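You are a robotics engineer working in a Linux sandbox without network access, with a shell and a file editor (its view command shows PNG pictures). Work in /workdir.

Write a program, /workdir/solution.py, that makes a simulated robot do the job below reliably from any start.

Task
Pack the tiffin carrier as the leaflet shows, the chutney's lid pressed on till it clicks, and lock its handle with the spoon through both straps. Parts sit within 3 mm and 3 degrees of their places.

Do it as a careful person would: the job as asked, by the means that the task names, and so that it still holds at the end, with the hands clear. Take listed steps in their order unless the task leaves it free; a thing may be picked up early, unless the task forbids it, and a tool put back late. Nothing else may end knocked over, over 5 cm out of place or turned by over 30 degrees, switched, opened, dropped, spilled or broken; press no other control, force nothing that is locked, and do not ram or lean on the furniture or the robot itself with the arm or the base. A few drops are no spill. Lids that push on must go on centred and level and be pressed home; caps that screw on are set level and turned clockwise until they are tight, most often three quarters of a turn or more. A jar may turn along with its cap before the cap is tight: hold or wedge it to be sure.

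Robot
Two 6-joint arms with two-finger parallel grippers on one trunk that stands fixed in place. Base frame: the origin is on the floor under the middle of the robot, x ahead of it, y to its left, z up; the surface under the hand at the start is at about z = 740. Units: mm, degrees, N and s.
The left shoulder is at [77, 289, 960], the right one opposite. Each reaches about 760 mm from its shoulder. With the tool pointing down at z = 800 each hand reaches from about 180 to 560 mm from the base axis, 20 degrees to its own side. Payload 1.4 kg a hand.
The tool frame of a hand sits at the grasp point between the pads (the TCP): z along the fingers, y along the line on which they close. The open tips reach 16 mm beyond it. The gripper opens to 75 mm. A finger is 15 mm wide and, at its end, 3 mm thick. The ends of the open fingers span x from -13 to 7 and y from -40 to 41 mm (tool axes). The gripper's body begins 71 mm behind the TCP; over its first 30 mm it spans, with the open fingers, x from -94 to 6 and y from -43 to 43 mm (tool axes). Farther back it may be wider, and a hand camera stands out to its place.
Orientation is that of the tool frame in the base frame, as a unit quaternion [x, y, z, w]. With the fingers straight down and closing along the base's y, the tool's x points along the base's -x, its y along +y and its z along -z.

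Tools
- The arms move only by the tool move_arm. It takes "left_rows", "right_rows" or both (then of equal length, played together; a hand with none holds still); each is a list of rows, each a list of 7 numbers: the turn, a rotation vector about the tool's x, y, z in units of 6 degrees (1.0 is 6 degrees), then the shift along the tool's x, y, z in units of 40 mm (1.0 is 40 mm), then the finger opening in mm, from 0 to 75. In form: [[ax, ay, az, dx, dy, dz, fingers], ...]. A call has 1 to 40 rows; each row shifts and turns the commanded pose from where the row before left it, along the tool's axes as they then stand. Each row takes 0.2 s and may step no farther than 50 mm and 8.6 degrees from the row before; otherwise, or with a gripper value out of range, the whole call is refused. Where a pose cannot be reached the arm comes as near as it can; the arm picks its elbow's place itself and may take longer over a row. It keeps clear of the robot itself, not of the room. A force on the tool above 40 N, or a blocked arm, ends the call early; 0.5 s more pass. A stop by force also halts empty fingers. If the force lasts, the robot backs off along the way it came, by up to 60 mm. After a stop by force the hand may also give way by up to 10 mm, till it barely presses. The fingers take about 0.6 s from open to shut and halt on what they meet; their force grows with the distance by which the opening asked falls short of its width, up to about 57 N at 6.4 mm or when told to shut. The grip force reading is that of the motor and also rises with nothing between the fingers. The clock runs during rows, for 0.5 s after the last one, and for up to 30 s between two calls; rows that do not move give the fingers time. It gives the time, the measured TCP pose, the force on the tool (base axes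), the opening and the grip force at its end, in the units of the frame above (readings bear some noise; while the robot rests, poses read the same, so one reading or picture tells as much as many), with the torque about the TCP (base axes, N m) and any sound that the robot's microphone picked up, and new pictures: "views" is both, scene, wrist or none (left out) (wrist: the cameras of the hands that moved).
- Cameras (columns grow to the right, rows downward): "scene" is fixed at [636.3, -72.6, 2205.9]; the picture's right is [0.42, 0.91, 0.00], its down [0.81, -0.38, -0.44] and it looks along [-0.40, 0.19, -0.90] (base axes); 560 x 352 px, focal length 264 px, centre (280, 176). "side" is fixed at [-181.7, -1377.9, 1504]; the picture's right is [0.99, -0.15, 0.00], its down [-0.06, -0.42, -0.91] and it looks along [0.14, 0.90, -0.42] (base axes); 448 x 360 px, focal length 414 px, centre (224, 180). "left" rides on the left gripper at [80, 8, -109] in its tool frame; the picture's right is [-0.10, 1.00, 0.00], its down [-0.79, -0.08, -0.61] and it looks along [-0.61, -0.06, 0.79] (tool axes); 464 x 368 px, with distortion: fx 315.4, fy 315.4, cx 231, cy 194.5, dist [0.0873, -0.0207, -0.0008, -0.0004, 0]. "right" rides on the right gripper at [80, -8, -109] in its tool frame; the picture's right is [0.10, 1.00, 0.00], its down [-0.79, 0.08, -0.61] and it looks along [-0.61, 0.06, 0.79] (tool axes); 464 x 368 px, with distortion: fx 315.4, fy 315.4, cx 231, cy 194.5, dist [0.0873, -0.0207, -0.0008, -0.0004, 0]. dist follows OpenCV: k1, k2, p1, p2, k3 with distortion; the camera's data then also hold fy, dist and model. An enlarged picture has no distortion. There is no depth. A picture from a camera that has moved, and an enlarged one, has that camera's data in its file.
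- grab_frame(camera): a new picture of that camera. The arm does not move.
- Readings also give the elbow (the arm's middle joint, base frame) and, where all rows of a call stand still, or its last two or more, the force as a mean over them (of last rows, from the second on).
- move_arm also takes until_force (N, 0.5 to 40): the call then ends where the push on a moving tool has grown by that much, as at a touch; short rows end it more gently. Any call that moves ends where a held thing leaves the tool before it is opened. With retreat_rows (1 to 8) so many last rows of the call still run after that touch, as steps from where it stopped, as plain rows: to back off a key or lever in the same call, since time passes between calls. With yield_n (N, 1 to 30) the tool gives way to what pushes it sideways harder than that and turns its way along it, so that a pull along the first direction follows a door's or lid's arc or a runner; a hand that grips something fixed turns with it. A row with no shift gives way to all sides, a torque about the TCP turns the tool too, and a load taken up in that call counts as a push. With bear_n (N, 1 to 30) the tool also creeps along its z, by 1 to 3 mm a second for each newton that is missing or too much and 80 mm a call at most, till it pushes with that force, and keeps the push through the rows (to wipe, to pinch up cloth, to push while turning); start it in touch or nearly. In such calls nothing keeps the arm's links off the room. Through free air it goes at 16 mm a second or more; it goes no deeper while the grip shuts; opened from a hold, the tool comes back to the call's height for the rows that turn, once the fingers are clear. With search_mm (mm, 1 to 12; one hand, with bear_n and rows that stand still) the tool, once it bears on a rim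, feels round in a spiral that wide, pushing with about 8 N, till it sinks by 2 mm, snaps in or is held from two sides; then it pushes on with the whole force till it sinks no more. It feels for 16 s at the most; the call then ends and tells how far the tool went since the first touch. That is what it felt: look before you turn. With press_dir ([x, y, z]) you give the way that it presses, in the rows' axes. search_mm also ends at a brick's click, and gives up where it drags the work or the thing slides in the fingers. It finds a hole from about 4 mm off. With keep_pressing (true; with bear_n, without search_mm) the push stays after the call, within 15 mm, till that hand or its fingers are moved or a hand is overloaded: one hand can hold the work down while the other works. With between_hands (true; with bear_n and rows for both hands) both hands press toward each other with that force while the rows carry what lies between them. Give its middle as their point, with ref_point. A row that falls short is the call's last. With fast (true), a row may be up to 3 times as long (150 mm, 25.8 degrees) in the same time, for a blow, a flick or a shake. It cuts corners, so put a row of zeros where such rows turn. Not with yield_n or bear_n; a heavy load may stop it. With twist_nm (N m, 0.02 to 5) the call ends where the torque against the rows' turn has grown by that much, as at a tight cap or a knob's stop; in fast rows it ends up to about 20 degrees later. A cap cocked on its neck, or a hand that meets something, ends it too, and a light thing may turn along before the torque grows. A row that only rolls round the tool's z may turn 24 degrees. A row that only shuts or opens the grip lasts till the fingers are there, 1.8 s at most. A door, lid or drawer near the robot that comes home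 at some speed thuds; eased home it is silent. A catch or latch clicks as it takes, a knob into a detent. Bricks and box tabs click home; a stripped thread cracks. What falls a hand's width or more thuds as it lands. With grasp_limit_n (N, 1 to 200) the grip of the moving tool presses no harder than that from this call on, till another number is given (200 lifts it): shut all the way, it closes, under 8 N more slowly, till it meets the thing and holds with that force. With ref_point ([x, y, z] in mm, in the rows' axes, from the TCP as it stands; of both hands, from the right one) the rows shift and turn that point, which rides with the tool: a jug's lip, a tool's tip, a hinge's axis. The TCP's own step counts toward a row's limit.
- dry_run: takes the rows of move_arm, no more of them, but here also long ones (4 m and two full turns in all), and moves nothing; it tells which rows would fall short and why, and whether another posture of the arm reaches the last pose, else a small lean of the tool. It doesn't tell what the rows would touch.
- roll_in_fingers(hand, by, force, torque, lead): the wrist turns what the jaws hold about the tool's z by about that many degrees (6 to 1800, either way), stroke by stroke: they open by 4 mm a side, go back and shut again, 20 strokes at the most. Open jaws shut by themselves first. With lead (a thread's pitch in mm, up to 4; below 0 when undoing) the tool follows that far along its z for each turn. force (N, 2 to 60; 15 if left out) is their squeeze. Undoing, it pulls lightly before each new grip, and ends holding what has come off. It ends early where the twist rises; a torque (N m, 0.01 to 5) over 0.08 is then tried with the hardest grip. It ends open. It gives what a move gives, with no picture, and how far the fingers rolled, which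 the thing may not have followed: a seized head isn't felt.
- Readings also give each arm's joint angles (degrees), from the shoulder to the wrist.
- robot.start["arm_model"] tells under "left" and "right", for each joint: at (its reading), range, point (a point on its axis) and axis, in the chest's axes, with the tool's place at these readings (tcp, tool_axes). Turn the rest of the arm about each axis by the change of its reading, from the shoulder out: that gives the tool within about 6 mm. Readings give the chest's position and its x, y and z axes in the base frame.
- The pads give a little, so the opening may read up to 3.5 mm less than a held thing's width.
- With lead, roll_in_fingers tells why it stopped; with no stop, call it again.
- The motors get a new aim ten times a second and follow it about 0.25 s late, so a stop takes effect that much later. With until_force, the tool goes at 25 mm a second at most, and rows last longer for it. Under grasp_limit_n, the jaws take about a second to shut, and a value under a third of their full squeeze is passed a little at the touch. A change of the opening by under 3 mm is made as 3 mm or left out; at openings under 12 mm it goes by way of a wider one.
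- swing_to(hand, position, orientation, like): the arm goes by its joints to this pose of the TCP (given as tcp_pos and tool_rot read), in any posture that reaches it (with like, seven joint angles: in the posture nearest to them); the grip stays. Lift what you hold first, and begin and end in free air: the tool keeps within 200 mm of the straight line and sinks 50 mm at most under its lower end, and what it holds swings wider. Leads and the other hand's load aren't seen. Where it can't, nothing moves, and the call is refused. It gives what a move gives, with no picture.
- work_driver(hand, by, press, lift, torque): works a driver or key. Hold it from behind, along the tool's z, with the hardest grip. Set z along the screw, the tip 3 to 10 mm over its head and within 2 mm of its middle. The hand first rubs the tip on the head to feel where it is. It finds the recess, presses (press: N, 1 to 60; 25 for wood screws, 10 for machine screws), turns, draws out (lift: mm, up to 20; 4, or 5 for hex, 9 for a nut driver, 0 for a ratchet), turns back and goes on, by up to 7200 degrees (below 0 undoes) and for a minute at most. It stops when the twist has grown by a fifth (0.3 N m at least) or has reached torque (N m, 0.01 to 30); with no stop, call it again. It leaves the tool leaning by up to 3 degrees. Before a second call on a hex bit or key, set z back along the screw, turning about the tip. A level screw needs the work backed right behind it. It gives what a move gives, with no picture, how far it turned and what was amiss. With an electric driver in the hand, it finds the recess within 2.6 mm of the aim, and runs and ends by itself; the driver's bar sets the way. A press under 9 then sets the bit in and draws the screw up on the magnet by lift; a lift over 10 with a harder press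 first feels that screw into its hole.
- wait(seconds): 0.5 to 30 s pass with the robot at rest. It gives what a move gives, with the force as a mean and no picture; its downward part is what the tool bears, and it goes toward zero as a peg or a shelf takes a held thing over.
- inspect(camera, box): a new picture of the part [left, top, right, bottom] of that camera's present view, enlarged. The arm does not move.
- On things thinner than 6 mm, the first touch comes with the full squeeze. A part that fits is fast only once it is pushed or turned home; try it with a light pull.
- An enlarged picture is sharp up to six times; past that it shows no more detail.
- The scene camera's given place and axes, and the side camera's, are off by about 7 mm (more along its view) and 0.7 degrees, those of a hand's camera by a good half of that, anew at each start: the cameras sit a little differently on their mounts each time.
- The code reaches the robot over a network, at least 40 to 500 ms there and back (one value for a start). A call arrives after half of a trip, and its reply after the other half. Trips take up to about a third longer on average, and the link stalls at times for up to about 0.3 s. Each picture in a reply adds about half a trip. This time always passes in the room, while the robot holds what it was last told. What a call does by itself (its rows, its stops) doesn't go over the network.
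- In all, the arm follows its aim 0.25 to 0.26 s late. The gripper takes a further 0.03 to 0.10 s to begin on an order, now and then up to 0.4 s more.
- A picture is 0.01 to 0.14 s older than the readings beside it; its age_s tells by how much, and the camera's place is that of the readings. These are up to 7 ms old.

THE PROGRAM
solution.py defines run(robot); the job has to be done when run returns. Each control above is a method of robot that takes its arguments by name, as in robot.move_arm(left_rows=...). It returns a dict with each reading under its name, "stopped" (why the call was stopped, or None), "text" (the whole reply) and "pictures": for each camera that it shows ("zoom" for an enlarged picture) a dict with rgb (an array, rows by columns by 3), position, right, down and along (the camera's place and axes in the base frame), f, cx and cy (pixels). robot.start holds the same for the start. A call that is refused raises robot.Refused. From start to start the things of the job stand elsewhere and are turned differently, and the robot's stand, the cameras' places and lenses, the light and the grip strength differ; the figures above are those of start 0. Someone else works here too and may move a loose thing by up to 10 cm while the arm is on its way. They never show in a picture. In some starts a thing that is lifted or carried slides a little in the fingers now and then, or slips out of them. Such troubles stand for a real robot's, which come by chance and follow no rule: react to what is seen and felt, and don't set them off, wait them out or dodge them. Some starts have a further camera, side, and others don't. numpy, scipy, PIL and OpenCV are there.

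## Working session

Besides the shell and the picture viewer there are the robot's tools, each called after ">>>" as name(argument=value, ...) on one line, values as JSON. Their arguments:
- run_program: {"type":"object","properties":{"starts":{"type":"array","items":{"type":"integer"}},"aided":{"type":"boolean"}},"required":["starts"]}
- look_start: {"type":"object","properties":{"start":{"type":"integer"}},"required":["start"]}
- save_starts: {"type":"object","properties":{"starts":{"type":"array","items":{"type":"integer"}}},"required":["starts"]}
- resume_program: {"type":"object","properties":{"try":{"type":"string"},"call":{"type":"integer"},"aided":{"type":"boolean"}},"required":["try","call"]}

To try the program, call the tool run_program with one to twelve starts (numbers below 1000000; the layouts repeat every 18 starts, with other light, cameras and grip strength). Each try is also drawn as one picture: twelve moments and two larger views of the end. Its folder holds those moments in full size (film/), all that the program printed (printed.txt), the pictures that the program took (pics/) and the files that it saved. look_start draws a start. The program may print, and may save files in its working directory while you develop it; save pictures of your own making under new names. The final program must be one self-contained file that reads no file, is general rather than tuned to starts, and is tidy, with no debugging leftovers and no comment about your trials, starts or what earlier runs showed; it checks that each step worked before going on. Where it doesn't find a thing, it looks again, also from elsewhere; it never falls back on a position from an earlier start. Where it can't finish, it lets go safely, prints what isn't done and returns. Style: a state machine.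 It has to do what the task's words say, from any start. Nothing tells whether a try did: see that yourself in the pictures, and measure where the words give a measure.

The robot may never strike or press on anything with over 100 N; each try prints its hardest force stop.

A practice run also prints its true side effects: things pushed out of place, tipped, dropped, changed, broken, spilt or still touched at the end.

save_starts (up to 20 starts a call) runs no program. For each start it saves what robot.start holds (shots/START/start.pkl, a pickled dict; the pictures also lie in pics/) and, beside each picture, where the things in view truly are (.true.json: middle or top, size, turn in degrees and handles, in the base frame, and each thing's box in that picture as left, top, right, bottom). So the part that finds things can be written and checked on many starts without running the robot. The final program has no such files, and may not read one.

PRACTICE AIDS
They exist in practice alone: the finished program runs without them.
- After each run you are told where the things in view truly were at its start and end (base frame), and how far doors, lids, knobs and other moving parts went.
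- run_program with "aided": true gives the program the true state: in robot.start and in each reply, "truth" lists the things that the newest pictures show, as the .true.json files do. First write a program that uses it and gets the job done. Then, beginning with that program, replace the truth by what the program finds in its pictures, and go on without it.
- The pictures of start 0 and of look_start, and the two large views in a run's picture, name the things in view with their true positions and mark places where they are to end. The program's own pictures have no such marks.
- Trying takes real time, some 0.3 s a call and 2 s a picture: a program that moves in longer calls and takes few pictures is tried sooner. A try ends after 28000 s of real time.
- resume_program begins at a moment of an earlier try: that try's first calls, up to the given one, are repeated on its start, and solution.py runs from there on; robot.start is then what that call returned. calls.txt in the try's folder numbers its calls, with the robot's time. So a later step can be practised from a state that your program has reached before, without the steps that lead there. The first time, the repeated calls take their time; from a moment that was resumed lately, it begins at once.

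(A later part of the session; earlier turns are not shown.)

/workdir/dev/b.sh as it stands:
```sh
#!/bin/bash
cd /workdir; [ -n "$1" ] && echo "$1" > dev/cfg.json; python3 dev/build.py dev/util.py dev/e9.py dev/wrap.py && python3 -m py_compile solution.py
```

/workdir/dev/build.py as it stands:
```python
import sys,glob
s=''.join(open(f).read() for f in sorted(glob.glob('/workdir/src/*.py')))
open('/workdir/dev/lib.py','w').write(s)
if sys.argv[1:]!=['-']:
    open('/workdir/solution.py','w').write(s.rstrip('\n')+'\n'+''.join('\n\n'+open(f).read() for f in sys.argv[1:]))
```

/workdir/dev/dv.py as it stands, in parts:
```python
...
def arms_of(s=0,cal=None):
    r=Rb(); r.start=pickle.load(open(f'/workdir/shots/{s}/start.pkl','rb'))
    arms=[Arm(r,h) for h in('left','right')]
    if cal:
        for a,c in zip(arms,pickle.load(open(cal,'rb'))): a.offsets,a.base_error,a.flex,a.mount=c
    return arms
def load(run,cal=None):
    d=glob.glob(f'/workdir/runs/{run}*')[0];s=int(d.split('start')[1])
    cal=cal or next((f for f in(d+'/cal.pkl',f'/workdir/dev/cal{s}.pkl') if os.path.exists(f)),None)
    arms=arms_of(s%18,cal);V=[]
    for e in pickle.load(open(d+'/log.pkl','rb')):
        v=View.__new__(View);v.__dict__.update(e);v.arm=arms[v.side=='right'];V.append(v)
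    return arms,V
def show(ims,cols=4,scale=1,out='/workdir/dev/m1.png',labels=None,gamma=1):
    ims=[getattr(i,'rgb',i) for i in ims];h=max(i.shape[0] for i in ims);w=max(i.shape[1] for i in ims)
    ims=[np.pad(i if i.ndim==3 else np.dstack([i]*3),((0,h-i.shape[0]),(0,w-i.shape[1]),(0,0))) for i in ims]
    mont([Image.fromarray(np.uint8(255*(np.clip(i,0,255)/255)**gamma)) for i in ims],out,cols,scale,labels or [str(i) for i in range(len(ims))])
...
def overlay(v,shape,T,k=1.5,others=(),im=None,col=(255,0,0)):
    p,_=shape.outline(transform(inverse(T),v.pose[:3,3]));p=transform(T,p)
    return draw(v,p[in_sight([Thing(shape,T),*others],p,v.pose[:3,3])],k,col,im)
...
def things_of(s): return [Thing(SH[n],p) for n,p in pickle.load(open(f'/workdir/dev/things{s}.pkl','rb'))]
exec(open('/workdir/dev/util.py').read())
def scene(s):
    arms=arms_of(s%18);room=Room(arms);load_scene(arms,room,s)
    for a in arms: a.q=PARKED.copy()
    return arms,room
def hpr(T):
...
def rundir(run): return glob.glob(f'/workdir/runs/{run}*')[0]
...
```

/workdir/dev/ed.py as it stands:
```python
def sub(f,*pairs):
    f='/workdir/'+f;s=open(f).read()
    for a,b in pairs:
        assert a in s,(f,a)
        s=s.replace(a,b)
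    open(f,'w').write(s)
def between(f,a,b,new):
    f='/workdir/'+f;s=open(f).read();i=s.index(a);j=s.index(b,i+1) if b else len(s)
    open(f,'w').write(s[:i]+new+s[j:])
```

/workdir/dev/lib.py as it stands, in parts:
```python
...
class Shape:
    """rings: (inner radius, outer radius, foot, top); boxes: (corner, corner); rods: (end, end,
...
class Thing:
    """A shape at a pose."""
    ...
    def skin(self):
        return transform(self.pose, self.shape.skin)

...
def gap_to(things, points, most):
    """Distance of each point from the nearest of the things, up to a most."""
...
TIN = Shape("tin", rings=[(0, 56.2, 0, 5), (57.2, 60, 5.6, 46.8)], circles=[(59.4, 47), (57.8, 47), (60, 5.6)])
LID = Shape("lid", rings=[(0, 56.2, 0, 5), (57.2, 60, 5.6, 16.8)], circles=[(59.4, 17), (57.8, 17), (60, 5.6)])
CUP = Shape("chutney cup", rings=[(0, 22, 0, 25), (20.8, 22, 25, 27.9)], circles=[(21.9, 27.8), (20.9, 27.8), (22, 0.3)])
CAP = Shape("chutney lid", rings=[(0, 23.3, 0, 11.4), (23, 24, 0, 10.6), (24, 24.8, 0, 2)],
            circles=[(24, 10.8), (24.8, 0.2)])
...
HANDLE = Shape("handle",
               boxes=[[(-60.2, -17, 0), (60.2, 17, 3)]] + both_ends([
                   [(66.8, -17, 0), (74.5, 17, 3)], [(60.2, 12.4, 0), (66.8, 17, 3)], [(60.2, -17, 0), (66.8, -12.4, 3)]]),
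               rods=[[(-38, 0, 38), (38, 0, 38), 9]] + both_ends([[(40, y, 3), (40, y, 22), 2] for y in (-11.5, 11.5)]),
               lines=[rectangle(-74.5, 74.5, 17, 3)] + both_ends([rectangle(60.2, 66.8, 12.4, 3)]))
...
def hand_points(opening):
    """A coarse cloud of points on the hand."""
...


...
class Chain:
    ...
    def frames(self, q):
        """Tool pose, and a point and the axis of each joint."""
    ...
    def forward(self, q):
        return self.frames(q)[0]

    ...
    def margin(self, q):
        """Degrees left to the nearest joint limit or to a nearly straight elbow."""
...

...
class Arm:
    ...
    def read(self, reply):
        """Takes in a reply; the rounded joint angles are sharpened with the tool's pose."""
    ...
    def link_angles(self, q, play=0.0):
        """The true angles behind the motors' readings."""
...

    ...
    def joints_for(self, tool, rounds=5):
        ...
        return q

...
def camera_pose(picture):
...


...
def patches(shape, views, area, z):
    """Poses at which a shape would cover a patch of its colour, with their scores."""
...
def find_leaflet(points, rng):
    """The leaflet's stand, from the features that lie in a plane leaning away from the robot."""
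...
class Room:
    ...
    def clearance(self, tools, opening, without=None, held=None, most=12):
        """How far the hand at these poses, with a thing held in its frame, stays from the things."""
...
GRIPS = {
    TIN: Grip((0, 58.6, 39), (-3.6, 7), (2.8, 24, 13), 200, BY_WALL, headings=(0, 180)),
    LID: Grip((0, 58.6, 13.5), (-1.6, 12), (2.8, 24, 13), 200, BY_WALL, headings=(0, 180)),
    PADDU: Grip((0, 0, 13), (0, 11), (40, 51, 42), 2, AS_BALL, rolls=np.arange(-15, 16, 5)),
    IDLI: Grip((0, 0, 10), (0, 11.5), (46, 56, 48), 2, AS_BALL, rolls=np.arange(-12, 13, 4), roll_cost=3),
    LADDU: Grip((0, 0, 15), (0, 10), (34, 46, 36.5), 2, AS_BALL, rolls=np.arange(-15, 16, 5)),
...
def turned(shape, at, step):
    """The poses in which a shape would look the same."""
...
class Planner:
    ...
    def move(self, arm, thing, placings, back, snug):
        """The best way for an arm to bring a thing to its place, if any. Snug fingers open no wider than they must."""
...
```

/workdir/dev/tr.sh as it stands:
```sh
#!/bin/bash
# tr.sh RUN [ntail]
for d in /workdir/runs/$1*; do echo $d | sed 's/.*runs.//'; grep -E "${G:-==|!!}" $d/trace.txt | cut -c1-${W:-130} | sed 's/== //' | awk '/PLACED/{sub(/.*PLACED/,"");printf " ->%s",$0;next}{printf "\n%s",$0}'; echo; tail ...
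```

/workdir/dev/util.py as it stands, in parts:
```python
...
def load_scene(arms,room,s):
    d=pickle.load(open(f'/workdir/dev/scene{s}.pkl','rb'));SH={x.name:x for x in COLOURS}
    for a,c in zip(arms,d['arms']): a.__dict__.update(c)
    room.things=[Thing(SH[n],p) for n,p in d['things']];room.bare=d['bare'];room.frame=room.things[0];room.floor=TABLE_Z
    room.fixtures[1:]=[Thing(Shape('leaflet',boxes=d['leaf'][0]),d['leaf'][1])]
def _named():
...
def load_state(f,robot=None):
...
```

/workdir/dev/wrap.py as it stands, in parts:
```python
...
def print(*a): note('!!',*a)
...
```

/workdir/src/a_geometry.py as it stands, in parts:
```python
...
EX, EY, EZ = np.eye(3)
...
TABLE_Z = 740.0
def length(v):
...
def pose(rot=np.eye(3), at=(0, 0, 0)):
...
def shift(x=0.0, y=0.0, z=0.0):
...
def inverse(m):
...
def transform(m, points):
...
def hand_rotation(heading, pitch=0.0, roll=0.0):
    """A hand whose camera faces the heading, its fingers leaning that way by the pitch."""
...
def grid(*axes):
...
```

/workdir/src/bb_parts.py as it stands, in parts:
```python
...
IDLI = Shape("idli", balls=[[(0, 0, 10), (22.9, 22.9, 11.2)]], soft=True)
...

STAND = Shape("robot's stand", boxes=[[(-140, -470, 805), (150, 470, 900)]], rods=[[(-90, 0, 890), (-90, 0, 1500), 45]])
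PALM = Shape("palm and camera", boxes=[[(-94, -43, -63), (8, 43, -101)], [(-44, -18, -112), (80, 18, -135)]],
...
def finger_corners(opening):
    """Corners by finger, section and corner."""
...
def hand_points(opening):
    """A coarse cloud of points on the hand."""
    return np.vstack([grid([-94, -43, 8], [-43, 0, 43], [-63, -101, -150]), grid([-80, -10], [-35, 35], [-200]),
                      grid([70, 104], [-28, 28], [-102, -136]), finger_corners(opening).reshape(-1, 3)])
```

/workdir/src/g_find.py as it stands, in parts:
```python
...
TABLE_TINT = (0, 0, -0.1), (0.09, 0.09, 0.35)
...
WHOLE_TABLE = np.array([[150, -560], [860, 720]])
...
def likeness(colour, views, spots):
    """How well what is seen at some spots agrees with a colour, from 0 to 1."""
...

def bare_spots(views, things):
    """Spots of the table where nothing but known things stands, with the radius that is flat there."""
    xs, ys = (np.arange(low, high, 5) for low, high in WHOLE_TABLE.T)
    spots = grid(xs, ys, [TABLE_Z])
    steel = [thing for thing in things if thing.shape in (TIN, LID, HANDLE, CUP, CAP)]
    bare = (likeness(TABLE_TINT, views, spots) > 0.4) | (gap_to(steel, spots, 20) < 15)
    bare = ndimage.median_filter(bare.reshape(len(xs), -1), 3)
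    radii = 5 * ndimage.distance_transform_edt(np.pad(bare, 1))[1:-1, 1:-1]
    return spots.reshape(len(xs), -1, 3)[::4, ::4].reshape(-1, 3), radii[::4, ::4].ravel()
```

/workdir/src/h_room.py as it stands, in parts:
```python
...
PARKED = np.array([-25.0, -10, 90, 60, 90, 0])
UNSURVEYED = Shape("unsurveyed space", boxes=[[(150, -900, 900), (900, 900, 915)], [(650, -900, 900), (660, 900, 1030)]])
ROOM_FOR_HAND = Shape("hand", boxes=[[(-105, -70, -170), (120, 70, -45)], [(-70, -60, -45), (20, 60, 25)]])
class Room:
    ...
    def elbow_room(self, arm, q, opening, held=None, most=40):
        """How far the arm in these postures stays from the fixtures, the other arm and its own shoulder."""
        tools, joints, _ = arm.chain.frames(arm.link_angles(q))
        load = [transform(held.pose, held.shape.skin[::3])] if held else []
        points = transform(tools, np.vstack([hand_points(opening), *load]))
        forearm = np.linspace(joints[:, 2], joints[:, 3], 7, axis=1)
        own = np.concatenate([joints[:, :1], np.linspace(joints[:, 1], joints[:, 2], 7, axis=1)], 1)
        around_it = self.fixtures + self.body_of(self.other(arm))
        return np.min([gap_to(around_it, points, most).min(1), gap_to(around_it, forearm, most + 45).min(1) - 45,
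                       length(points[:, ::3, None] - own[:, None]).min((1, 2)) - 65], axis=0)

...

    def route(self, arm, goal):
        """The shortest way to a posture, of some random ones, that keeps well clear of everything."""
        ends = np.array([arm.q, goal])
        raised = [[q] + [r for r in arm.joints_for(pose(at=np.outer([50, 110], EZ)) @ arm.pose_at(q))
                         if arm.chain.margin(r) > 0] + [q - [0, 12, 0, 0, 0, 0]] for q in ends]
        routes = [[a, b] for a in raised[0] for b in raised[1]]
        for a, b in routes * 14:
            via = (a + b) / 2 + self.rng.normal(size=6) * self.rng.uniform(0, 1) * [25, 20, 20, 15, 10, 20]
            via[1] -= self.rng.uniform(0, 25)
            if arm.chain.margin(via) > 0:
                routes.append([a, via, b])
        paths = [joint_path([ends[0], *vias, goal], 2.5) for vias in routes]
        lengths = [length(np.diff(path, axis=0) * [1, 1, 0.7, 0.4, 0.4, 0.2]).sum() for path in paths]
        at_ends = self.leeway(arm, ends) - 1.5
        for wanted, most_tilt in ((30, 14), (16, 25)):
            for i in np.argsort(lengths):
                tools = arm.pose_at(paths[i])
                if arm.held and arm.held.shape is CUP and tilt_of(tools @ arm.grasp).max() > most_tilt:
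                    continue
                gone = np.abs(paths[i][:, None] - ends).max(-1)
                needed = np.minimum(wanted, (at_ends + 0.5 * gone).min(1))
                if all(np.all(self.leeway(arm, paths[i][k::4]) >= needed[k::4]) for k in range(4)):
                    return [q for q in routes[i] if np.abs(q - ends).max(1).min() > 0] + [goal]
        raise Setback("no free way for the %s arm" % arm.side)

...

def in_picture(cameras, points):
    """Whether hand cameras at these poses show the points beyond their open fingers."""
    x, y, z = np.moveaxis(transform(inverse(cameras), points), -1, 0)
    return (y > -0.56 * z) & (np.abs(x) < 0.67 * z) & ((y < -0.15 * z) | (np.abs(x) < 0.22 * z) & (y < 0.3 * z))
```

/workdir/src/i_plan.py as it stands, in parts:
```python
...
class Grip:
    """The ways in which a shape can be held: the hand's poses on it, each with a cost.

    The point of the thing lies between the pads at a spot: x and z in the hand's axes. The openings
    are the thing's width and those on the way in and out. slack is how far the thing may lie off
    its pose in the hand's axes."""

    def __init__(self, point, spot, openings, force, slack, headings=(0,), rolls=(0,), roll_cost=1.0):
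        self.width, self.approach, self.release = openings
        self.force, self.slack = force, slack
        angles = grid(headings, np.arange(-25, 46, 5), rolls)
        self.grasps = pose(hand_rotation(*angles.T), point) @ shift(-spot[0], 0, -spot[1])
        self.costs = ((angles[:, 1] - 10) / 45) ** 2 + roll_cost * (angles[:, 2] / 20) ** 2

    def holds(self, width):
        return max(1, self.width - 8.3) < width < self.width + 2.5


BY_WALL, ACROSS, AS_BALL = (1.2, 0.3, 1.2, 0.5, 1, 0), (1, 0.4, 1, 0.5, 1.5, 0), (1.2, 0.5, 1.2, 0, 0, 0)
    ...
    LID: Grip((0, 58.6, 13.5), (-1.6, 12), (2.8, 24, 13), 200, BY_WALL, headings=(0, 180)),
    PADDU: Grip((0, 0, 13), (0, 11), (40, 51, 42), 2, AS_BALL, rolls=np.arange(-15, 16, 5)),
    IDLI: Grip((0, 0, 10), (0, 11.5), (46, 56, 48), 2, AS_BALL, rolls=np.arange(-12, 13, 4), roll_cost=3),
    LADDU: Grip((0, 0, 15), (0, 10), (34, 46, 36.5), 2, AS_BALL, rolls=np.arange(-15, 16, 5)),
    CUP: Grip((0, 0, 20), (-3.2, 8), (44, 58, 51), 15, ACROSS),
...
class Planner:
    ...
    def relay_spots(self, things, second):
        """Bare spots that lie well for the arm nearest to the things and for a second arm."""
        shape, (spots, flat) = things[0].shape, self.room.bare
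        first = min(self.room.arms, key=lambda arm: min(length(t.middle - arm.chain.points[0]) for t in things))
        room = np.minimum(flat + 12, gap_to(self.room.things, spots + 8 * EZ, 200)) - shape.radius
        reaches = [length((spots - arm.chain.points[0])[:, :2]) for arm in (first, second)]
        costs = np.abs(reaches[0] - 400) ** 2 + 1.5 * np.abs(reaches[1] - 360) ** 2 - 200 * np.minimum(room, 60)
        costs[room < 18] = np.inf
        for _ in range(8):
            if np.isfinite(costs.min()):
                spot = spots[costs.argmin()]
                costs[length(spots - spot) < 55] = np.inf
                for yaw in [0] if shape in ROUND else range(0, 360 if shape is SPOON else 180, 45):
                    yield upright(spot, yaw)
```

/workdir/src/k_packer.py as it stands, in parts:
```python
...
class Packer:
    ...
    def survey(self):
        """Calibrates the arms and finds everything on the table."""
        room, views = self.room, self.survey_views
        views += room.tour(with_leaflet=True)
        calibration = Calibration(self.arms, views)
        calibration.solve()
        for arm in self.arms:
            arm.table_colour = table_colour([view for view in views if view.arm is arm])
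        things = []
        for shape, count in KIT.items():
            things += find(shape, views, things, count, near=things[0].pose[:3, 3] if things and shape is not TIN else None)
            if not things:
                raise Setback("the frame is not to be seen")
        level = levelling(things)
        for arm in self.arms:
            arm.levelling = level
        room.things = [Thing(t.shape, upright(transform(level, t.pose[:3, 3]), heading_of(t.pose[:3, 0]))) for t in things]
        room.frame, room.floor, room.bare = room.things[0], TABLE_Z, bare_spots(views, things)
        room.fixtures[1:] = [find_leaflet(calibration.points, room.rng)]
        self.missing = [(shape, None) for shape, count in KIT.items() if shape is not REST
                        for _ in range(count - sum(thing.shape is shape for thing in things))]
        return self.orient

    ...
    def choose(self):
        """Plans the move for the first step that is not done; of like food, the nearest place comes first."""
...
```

View /workdir/dev/m1.png

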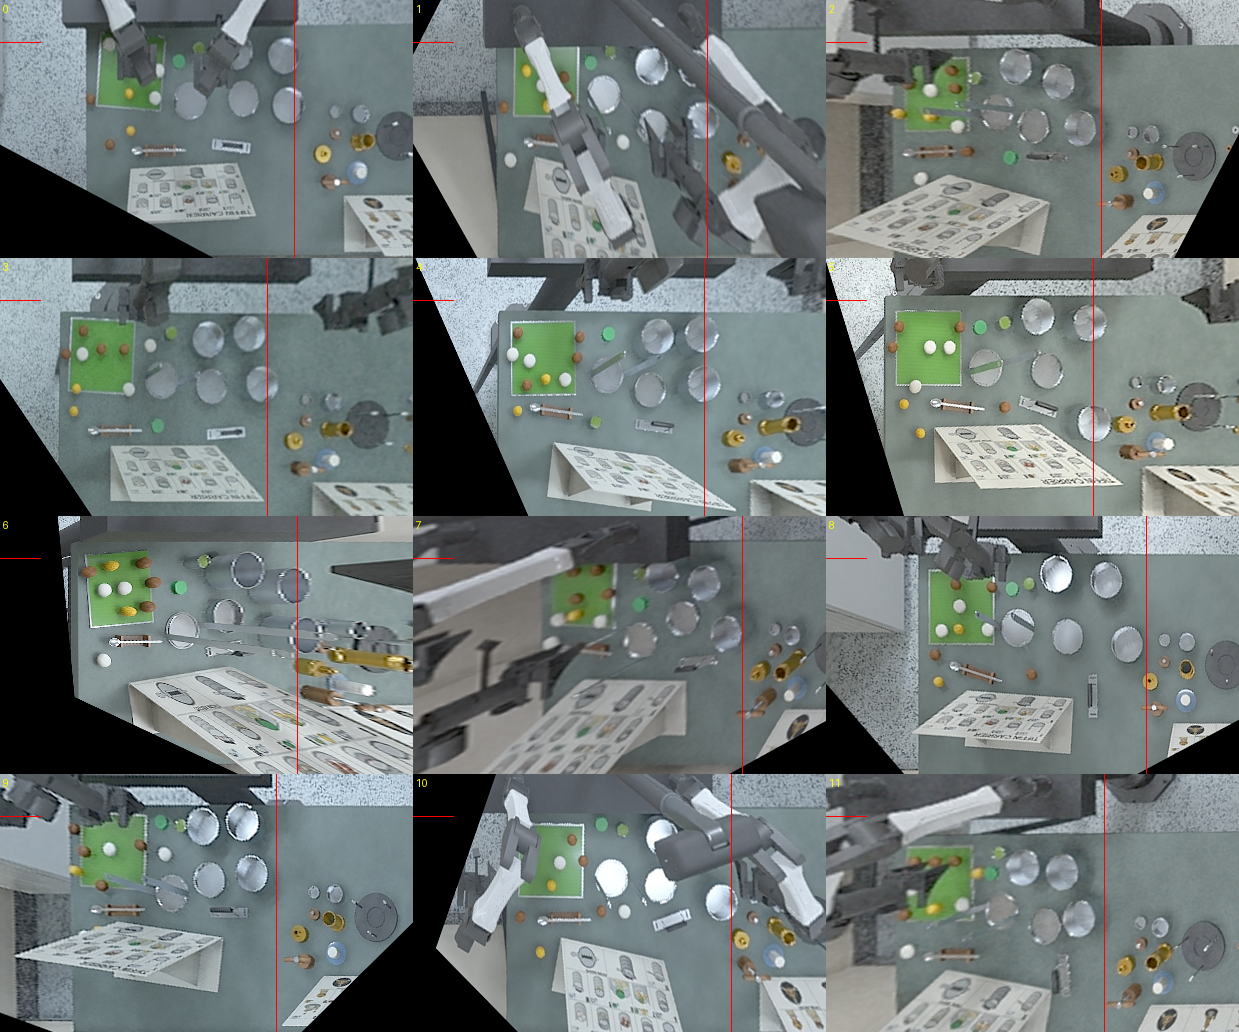

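```bash
cd /workdir/dev; python3 - <<'E'
from ed import *
sub('src/bb_parts.py',("[(-140, -470, 805), (150, 470, 900)]","[(-90, -450, 812), (152, 450, 872)]"),("(-90, 0, 890), (-90, 0, 1500)","(-70, 0, 870), (-70, 0, 1500)"))
sub('src/h_room.py',(".min((1, 2)) - 65]",".min((1, 2)) - 45]"),("points[:, ::3, None] - own","points[:, :48, None] - own"),
 ("own = np.concatenate([joints[:, :1], np.linspace(joints[:, 1], joints[:, 2], 7, axis=1)], 1)","own = np.concatenate([joints[:, :1] - 20 * EZ, np.linspace(joints[:, 1], joints[:, 2], 7, axis=1)], 1)"),
 ('''boxes=[[(150, -900, 900), (900, 900, 915)], [(650, -900, 900), (660, 900, 1030)]])''','''boxes=[[(150, -900, 900), (900, 900, 915)], [(650, -900, 900), (660, 900, 1030)],
                                              [(300, 660, 900), (900, 900, 990)]])
NEIGHBOURS = Shape("things beside the job", boxes=[[(330, 5, 0), (1200, 900, 100)], [(330, 80, 0), (1200, 900, 250)]])'''),
 ('''        lengths = [length(np.diff(path, axis=0) * [1, 1, 0.7, 0.4, 0.4, 0.2]).sum() for path in paths]
''','''        lengths = [length(np.diff(path, axis=0) * [1, 1, 0.7, 0.4, 0.4, 0.2]) @ self.risks(arm, path[1:]) for path in paths]
'''),
 ('''    def route(self''','''    def risks(self, arm, q):
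        """Weights of postures, so that things are carried low and well inside the table's edges."""
        x, y, z = arm.chain.forward(q)[:, :3, 3].T
        risks = np.maximum(0, np.maximum(290 - x, -230 - y)) / 25 + np.maximum(0, z - 800) / 100
        return 1 + risks * bool(arm.held)

    def route(self'''))
sub('src/bb_parts.py',("finger_corners(opening).reshape(-1, 3)])","finger_corners(opening)[:, [0, 7, 2, 4, 6, 8]].transpose(1, 0, 2, 3).reshape(-1, 3)])"))
sub('src/h_room.py',("points[:, :48, None] - own","points[:, :55, None] - own"))
sub('src/k_packer.py',("room.fixtures[1:] = [find_leaflet(calibration.points, room.rng)]","""edge = max(thing.skin[:, 1].max() for thing in room.things)
        room.fixtures[1:] = [find_leaflet(calibration.points, room.rng), Thing(NEIGHBOURS, shift(0, edge, TABLE_Z))]"""))
sub('dev/util.py',("d['leaf'][1])]","d['leaf'][1]),Thing(NEIGHBOURS,shift(0,max(t.skin[:,1].max() for t in room.things),TABLE_Z))]"))
sub('src/i_plan.py',("rolls=(0,), roll_cost=1.0):","rolls=(0,), roll_cost=1.0, floor=0.5):"),
('''        self.grasps = pose(hand_rotation(*angles.T), point) @ shift(-spot[0], 0, -spot[1])
        self.costs = ((angles[:, 1] - 10) / 45) ** 2 + roll_cost * (angles[:, 2] / 20) ** 2
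''','''        grasps = pose(hand_rotation(*angles.T), point) @ shift(-spot[0], 0, -spot[1])
        costs = ((angles[:, 1] - 10) / 45) ** 2 + roll_cost * (angles[:, 2] / 20) ** 2
        free = transform(grasps, finger_corners(self.approach).reshape(-1, 3))[..., 2].min(1) > floor
        self.grasps, self.costs = grasps[free], costs[free]
'''),("its pose in the hand's axes.","its pose in the hand's axes. The fingers stay above the floor."),
("(0, 0, 13), (0, 11)","(0, 0, 13), (-1.5, 11)"),("(0, 0, 10), (0, 11.5), (46, 56, 48), 2, AS_BALL, rolls=np.arange(-12, 13, 4), roll_cost=3","(0, 0, 10), (-1.5, 11), (46, 56, 48), 2, AS_BALL, rolls=np.arange(-8, 9, 4), roll_cost=6"),
("(0, 0, 15), (0, 10)","(0, 0, 15), (-2, 10)"))
E
python3 build.py -; cat > t27.py <<'E'
from dv import *
p,n=load_state(rundir('025')+'/state0577_choose.pkl');p.unchecked=None
for a in p.arms: a.q=PARKED.copy()
t=time.time();p.choose();m=p.move;print(m.arm.side,hpr(m.to_thing[-1]),hpr(m.to_place[-1]),m.merit,p.direct,m.opening,p.goal[:3,3],time.time()-t)
E
export OMP_NUM_THREADS=1 OPENBLAS_NUM_THREADS=1; python3 t27.py
```

```text
right [-50, -15, -4] [115, -15, -4] -15.57930068164772 False 56 [290.  80. 740.] 7.803907155990601
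```

```bash
cd /workdir/dev; python3 - <<'E'
from ed import *
sub('src/h_room.py',("points[:, :55, None] - own","points[:, :, None] - own"))
sub('src/bb_parts.py',("[:, [0, 7, 2, 4, 6, 8]].transpose(1, 0, 2, 3)","[:, [0, 2, 4, 7, 8]]"))
E
python3 build.py -; cat > t27.py <<'E'
from dv import *
p,n=load_state(rundir('025')+'/state0577_choose.pkl');p.unchecked=None
for a in p.arms: a.q=PARKED.copy()
th=[t for t in p.room.things if t.shape is IDLI and t.pose[0,3]<250][0];g=GRIPS[IDLI]
for a in p.arms:
    T=(turned(IDLI,th.pose,10)@g.grasps[:,None]).reshape(-1,4,4);q=a.joints_for(np.array([T,shift(z=60)@T]),2);mg=a.chain.margin(q);ok=np.flatnonzero(mg[0]>0);er=p.room.elbow_room(a,q[0,ok],56)
    print(a.side,len(ok),a.chain.limits.tolist())
    for i in np.argsort(-np.minimum(er-13,2*mg[0,ok]))[:8]: print(hpr(T[ok[i]]),er[i].round(),mg[:,ok[i]].round(1),q[0,ok[i]].round())
E
export OMP_NUM_THREADS=1 OPENBLAS_NUM_THREADS=1; python3 t27.py
```

```text
left 51 [[-148.0, 173.0], [-88.0, 118.0], [2.0, 175.0], [-88.0, 88.0], [2.0, 178.0], [-118.0, 118.0]]
[40, -25, -4] 19.0 [ 0.8 -3. ] [ 66.  78.  34.  56.  67. 108.]
[-90, 30, 0] -3.0 [10.2  7.3] [ 75.  66.  52.  31.  83. -12.]
[-90, 35, 0] -3.0 [16.1 14.2] [ 75.  61.  64.  20.  82. -12.]
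[-90, 40, 0] -3.0 [20.8 19.4] [ 74.  58.  74.   9.  80. -11.]
[-90, 45, 0] -3.0 [24.7 23.7] [ 74.  56.  81.  -2.  79. -11.]
[-90, 25, 0] -3.0 [ 1.  -8.4] [ 75.  75.  34.  46.  84. -12.]
[-130, 45, 0] -3.0 [9.  6.8] [ 68.  69.  50.  34.  52. -52.]
[-80, 35, 0] -3.0 [16.9 15.1] [76. 61. 66. 18. 88. -2.]
right 938 [[-148.0, 173.0], [-88.0, 118.0], [2.0, 175.0], [-88.0, 88.0], [2.0, 178.0], [-118.0, 118.0]]
[40, -25, 4] 31.0 [42.4 29.2] [ 21.  34. 129.  46.  95. -20.]
[-40, -25, -4] 31.0 [41.6 31.9] [ -8.  32. 133.  42.  81.  29.]
[30, -25, 4] 30.0 [41.6 28.5] [ 17.  35. 128.  46.  93. -15.]
[-30, -25, -4] 30.0 [43.9 30.4] [ -4.  33. 131.  44.  84.  24.]
[20, -25, 4] 30.0 [41.2 28.2] [ 13.  35. 127.  47.  91. -10.]
[-20, -25, -4] 30.0 [42.6 29.3] [  0.  34. 129.  45.  86.  18.]
[0, -25, 0] 29.0 [41.8 28.7] [  6.  34. 128.  46.  88.   4.]
[-10, -25, 0] 29.0 [42.6 29.4] [  2.  34. 129.  45.  86.  10.]
```

```bash
cd /workdir/dev; python3 - <<'E'
from ed import *
between('src/g_find.py','def bare_spots',None,'''def bare_spots(views, things):
    """Spots where nothing but known things stands, with the radius that is flat there."""
    xs, ys = (np.arange(low, high, 5) for low, high in WHOLE_TABLE.T)
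    spots = grid(xs, ys, [TABLE_Z])
    steel = [thing for thing in things if thing.shape in (TIN, LID, HANDLE, CUP, CAP)]
    bare = (likeness(TABLE_TINT, views, spots) > 0.4) | (gap_to(steel, spots, 20) < 15)
    bare = ndimage.median_filter(bare.reshape(len(xs), -1), 3)
    radii = 5 * ndimage.distance_transform_edt(np.pad(bare, 1))[1:-1, 1:-1]
    table = np.c_[spots, radii.ravel()].reshape(len(xs), -1, 4)[::4, ::4].reshape(-1, 4)
    spots = np.vstack([table] + [[*thing.pose[:3, 3], 32] for thing in things if thing.shape.soft])
    return spots[:, :3], spots[:, 3]


''')
sub('src/k_packer.py',("bare_spots(views, things)","bare_spots(views, room.things)"))
sub('dev/util.py',("room.bare=d['bare'];","room.bare=(np.vstack([d['bare'][0]]+[t.pose[:3,3] for t in room.things if t.shape.soft]),np.r_[d['bare'][1],[32 for t in room.things if t.shape.soft]]);"))
sub('src/i_plan.py',("        costs[room < 18] = np.inf\n        for _ in range(8):","        costs[(room < 18) | (edge_risk(spots) > 2)] = np.inf\n        for _ in range(10):"))
sub('src/h_room.py',('''        x, y, z = arm.chain.forward(q)[:, :3, 3].T
        risks = np.maximum(0, np.maximum(290 - x, -230 - y)) / 25 + np.maximum(0, z - 800) / 100
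        return 1 + risks * bool(arm.held)
''','''        spots = arm.chain.forward(q)[:, :3, 3]
        return 1 + bool(arm.held) * (edge_risk(spots) + np.maximum(0, spots[:, 2] - 800) / 100)
'''),("def in_picture(",'''def edge_risk(spots):
    """Grows toward the table's near edges, over which a thing could roll."""
    return np.maximum(0, np.maximum(290 - spots[:, 0], -230 - spots[:, 1])) / 25


def in_picture('''))
E
python3 build.py -; cat > t27.py <<'E'
from dv import *
p,n=load_state(rundir('025')+'/state0577_choose.pkl');p.unchecked=None
r=scene(0)[1];p.room.bare=r.bare;p.room.fixtures=r.fixtures
for a in p.arms: a.q=PARKED.copy()
t=time.time();p.choose();m=p.move;print(m.arm.side,hpr(m.to_thing[-1]),hpr(m.to_place[-1]),m.merit,p.direct,m.opening,p.goal[:3,3],time.time()-t)
E
export OMP_NUM_THREADS=1 OPENBLAS_NUM_THREADS=1; python3 t27.py
```

```text
right [-20, -25, 0] [-55, -25, 0] -0.8024529447385326 False 56 [297.87 -78.07 743.87] 7.013796091079712
```

```bash
cd /workdir; dev/b.sh '{"resume":["025",577],"setbacks":1,"upto":13,"exec":"r=Room(p.arms);load_scene([],r,0);p.room.bare=r.bare;p.room.fixtures=r.fixtures"}'
```

```text
(no output)
```

>>> resume_program(try="025_start0", call=577)

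```text
start 0: the program ran to its end; ended at 1633 s after 246 calls; force stops 0; side effects: none; picture: runs/031_start0/film.png
truly, at the start (base frame, mm): carrier frame middle [400.0, 45.0, 824.0], turned -77.0 degrees; tiffin tin middle [242.0, 222.0, 763.0], turned 77.0 degrees; tiffin tin middle [258.0, 403.0, 763.0], turned 105.0 degrees; tiffin tin middle [424.0, 420.0, 763.0], turned 96.0 degrees; shallow tiffin lid middle [396.0, 254.0, 748.0], turned 90.0 degrees; fried paddu dumpling middle [223.0, -103.0, 757.0], turned -90.0 degrees; fried paddu dumpling middle [301.0, -208.0, 757.0], turned -8.0 degrees; fried paddu dumpling middle [393.0, -349.0, 753.0], turned -135.0 degrees; fried paddu dumpling middle [550.0, -273.0, 753.0], turned 15.0 degrees; small idli middle [297.0, -79.0, 754.0], turned 14.0 degrees; small idli middle [204.0, -273.0, 754.0], turned 3.0 degrees; small idli middle [391.0, -93.0, 754.0], turned -115.0 degrees; boondi laddu middle [376.0, -195.0, 759.0], turned 169.0 degrees; boondi laddu middle [503.0, -190.0, 755.0], turned 53.0 degrees; chutney cup middle [225.0, 79.0, 754.0], turned 62.0 degrees; carrier handle middle [558.0, 207.0, 763.0], turned 84.0 degrees
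truly, at the end (base frame, mm): carrier frame middle [402.0, 42.0, 824.0], turned -79.0 degrees; tiffin tin middle [403.0, 41.0, 851.0], turned -48.0 degrees; tiffin tin middle [403.0, 42.0, 767.0], turned -85.0 degrees; tiffin tin middle [404.0, 41.0, 809.0], turned 87.0 degrees; shallow tiffin lid middle [396.0, 254.0, 748.0], turned 90.0 degrees; boondi laddu middle [376.0, -196.0, 759.0], turned 169.0 degrees; boondi laddu middle [503.0, -190.0, 755.0], turned 53.0 degrees; chutney cup middle [225.0, 79.0, 754.0], turned 62.0 degrees; carrier handle middle [558.0, 207.0, 763.0], turned 84.0 degrees; long locking spoon middle [572.0, -79.0, 756.0], turned -90.0 degrees; green chutney lid middle [264.0, 1.0, 745.0], turned 99.0 degrees; leaf-lined tray middle [296.0, -190.0, 742.0], turned -95.0 degrees; spoon rest middle [572.0, -73.0, 748.0], turned -90.0 degrees
```

```bash
cd /workdir; dev/tr.sh 031
```

```text
031_start0

578 MOVE 8 idli r -20,-25,0 -55,-25,0 m-0.8 RELAY
612 MOVE 8 idli l -65,35,0 11,35,0 m-0.8  -> [-1.1 0.5 -0.9] t0.0 
662 MOVE 9 tin l 50,10,0 -74,10,0 m-0.2  -> [0.6 0.1 -1.4] t0.2 
722 MOVE 10 chutney cup l 40,-20,0 -85,-20,0 m-0.6 RELAY
726 !! move_arm None ['the left forearm leant on something, up to 7 N']
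727 !! move_arm None ['the left forearm leant on something, up to 7 N']
728 !! move_arm None ['the left forearm leant on something, up to 8 N']
729 !! move_arm None ['the left forearm leant on something, up to 9 N']
730 !! move_arm None ['the left forearm leant on something, up to 11 N']
731 !! move_arm None ['the left forearm leant on something, up to 10 N']
732 !! move_arm None ['the left forearm leant on something, up to 9 N']
733 !! move_arm None ['the left forearm leant on something, up to 8 N']
734 !! move_arm None ['the left forearm leant on something, up to 10 N']
735 !! move_arm None ['the left forearm leant on something, up to 11 N']
736 !! move_arm None ['the left forearm leant on something, up to 13 N']
737 !! move_arm None ['the left forearm leant on something, up to 13 N']
738 !! move_arm None ['the left forearm leant on something, up to 11 N']
739 !! move_arm None ['the left forearm leant on something, up to 12 N']
740 !! move_arm None ['the left forearm leant on something, up to 14 N']
742 !! move_arm None ['the left forearm leant on something, up to 19 N']
743 !! move_arm None ['the left forearm leant on something, up to 21 N']
744 !! move_arm None ['the left forearm leant on something, up to 22 N']
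745 !! move_arm None ['the left forearm leant on something, up to 21 N']
746 !! move_arm None ['the left forearm leant on something, up to 21 N']
746 !! Setback: the chutney cup is not where it was
747 !! move_arm None ['the left forearm leant on something, up to 20 N']
748 !! move_arm None ['the left forearm leant on something, up to 5 N']
749 !! move_arm None ['the left forearm leant on something, up to 5 N']
823 !! Setback: the chutney cup is not to be seen
817 F39 chutney cup [54, 55, 53] [286.5 64 827.5] d [-4.5 6 -3.8 0 0 0.] sup 0.42 seen 0.48 [0.3 0.1 0.3 0 0 0.]
823 F40 chutney cup [56, 58, 57] [226.2 79.7 740.3] d [1.2 0.7 -1.7 0 0 -0.] sup 0.65 seen 2.45 [0.1 0.1 0.1 0 0 0.]
823 !! Setback: the chutney cup is not to be seen
```

```bash
cd /workdir/dev; grep -E "^7[234][0-9] " ../runs/031_start0/trace.txt | grep -v leant | cut -c1-150; cat > t27.py <<'E'
from dv import *
p,n=load_state(rundir('031')+'/state0722_fetch.pkl');C=pickle.load(open(rundir('031')+'/calls.pkl','rb'));a=p.arms[0]
for c in(725,726,730,746):
    a.read(C[c-578][2]);T,J,_=a.chain.frames(a.link_angles(a.q));print(c,a.q.round(),T[:3,3].round(),J[2:].round().tolist(),gap_to(p.room.things,J[2:],300).round(),p.room.clearance(T[None],58,p.move.thing,None,60),p.room.elbow_room(a,a.q[None],58))
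print(transform(inverse(T),J[3:]))
E
export OMP_NUM_THREADS=1 OPENBLAS_NUM_THREADS=1; python3 t27.py
```

```text
720 F30 frame [20] [401.7 42.5 738.8] d [-0.8 -0.1 0.6 0 0 -0.2] sup 0.97 seen 0.56 [0.1 0.4 0.4 0 0 0.1]
720 F31 frame [21] [402.8 43.7 739.2] d [1.1 1.2 0.4 0 0 -0.2] sup 0.98 seen 0.55 [0.2 0.4 0.4 0 0 0.1]
720 F32 frame [20, 21] [401.7 42.5 738.8] d [0 0 0 0 0 -0.2] sup 0.98 seen 1.11 [0.1 0.1 0 0 0 0.1]
720 F33 tin [20, 21] [402.9 41.5 826.3] d [-0.5 0 -1.4 -0.2 -0.1 0.] sup 0.93 seen 1.43 [0.1 0.1 0.1 0.2 0.2 0.]
720 == PLACED [0.6 0.1 -1.4] t0.2 
720 -- choose 25
722 == MOVE 10 chutney cup l 40,-20,0 -85,-20,0 m-0.6 RELAY
723 fingers l (58,) 58.0 0.1
725 F34 chutney cup [22] [227.3 78.7 740.2] d [1.5 -0.2 -0.2 0 0 -0.] sup 1.00 seen 0.70 [0.1 0.1 0.3 0 0 0.]
740 settle 7.1 l [232.4 83 798.] [5.5 -3.5 2.9 -0.8 -1 -0.2] F [-3.3 1.2 6.9]
741 F35 chutney cup [23] [225.1 79.7 739.6] d [-2.2 1 -0.6 0 0 -0.] sup 1.00 seen 0.72 [0.1 0.1 0.3 0 0 0.]
746 settle 9.7 l [233.6 79.5 790.] [5.4 -1.9 7.9 -1 -1 0.4] F [-5.8 6.6 11.7]
746 !! Setback: the chutney cup is not where it was
746 -- recover 27
748 settle 9.2 l [237.7 83.4 814.7] [-6.3 2 -6.4 1.1 1.5 -0.4] F [1.8 -3.1 0.7]Traceback (most recent call last):
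  File "/workdir/dev/t27.py", line 4, in <module>
    a.read(C[c-578][2]);T,J,_=a.chain.frames(a.link_angles(a.q));print(c,a.q.round(),T[:3,3].round(),J[2:].round().tolist(),gap_to(p.room.things,J[2:],300).round(),p.room.clearance(T[None],58,p.move.thing,None,60),p.room.elbow_room(a,a.q[None],58))
    ~~~~~~^^^^^^^^^^^^^
  File "/workdir/dev/lib.py", line 446, in read
    q = np.array(reply[self.side + "_joint angles"])[JOINTS]
                 ~~~~~^^^^^^^^^^^^^^^^^^^^^^^^^^^^^
KeyError: 'left_joint angles'
```

```bash
cd /workdir/dev; export OMP_NUM_THREADS=1 OPENBLAS_NUM_THREADS=1; sed -i 's/(725,726/(724,726/' t27.py; python3 t27.py; cat > t28.py <<'E'
from dv import *
ims=[]
for s in (11,13,16,12):
    st=pickle.load(open(f'/workdir/shots/{s}/start.pkl','rb'));a=arms_of(s)[1];T,J,_=a.chain.frames(a.q)
    p=st['pictures']['side'];C=camera_pose(p);k=4
    def pr(P): l=transform(inverse(C),np.array(P,float));return (l[...,:2]/l[...,2:]*p['f']+[p['cx'],p['cy']])*k
    im=cv2.resize(np.uint8(255*(p['rgb']/255)**.55),None,fx=k,fy=k,interpolation=cv2.INTER_CUBIC)
    cv2.polylines(im,[np.int32(pr(np.vstack([J,T[:3,3]])))],False,(255,255,0),1)
    for j in J[3:]: cv2.circle(im,tuple(map(int,pr(j))),int(40*k*p['f']/transform(inverse(C),j)[2]),(255,0,0))
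    for j in transform(T,hand_points(75)): cv2.circle(im,tuple(map(int,pr(j))),2,(0,255,0),-1)
    c=np.int32(pr(J[5]));ims.append(im[max(0,c[1]-230):c[1]+260,max(0,c[0]-270):c[0]+230])
show(ims[:4],2)
E
python3 t28.py
```

```text
724 [ 31.  20. 124.  44.  72.  70.] [236.  87. 832.] [[152.0, 245.0, 1209.0], [318.0, 146.0, 1047.0], [344.0, 130.0, 969.0], [302.0, 142.0, 941.0]] [300. 160.  78.  95.] [23.43] [40.]
726 [ 32.  24. 127.  34.  72.  72.] [238.  80. 800.] [[168.0, 233.0, 1201.0], [313.0, 142.0, 1016.0], [342.0, 124.0, 939.0], [300.0, 137.0, 909.0]] [300. 135.  56.  85.] [19.49] [40.]
730 [ 32.  25. 126.  34.  71.  72.] [238.  79. 800.] [[169.0, 232.0, 1201.0], [314.0, 141.0, 1015.0], [343.0, 123.0, 939.0], [301.0, 136.0, 908.0]] [300. 134.  55.  84.] [18.71] [40.]
746 [ 33.  25. 126.  34.  71.  72.] [238.  77. 797.] [[171.0, 230.0, 1199.0], [315.0, 140.0, 1012.0], [343.0, 122.0, 935.0], [301.0, 135.0, 906.0]] [300. 131.  52.  83.] [18.45] [40.]
[[ -21.01   -7.77 -236.22]
 [ -56.73  -37.35 -166.32]
 [ -44.03    0.   -131.03]]
```

View /workdir/dev/m1.png

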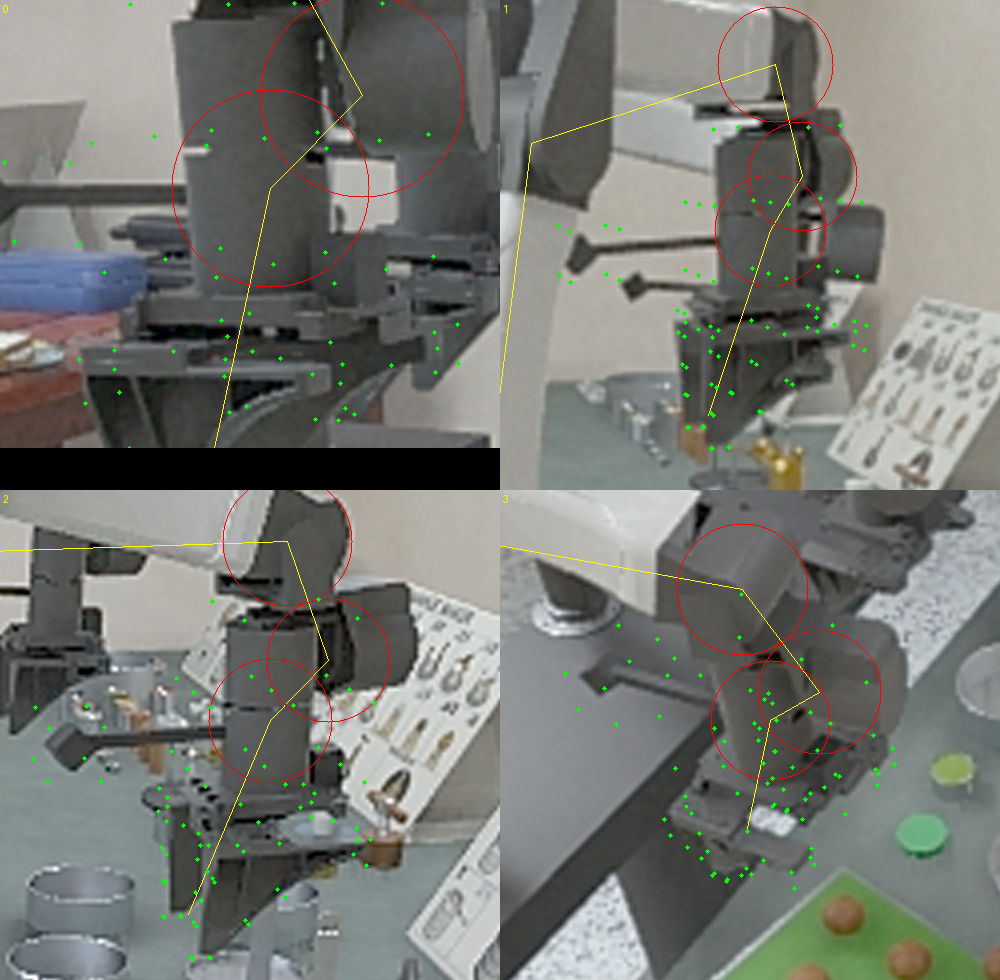

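```bash
cd /workdir/dev; awk '$1>=749' ../runs/031_start0/trace.txt | grep -v leant | cut -c1-150; cat > t28.py <<'E'
from dv import *
arms,V=load('031');p,n=load_state(rundir('031')+'/state0722_fetch.pkl')
for v in V: v.arm=p.arms[v.side=='right']
ims=[overlay(v,CUP,p.move.thing.pose,1) for v in V[24:27]+V[56:59]];show(ims,3,gamma=.7)
print([(round(s,2),g[:3,3]) for s,g in patches(CUP,V[24:27],np.array([[100,-50],[350,200]]),742)])
E
export OMP_NUM_THREADS=1 OPENBLAS_NUM_THREADS=1; python3 t28.py
```

```text
750 fingers l (75,) 74.9 0.0
750 -- choose 27
750 -- search 27
756 F36 chutney cup [25, 24, 26] [227 79.3 739.1] d [-0.1 0.6 -2.9 0 0 -0.] sup 0.67 seen 2.50 [0.2 0.2 0.2 0 0 0.]
756 F37 chutney cup [25, 26, 24] [275.4 143.1 827.] d [3.4 -1.6 -4.2 0 0 0.] sup 0.37 seen 1.30 [0.3 0.3 0.4 0 0 0.]
817 F38 chutney cup [53, 54, 55] [227.2 80 741.1] d [2.2 1 -0.9 0 0 -0.] sup 0.85 seen 2.47 [0.1 0.1 0.1 0 0 0.]
817 F39 chutney cup [54, 55, 53] [286.5 64 827.5] d [-4.5 6 -3.8 0 0 0.] sup 0.42 seen 0.48 [0.3 0.1 0.3 0 0 0.]
823 F40 chutney cup [56, 58, 57] [226.2 79.7 740.3] d [1.2 0.7 -1.7 0 0 -0.] sup 0.65 seen 2.45 [0.1 0.1 0.1 0 0 0.]
823 !! Setback: the chutney cup is not to be seen
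[(np.float32(0.21), array([226.,  79., 742.]))]
```

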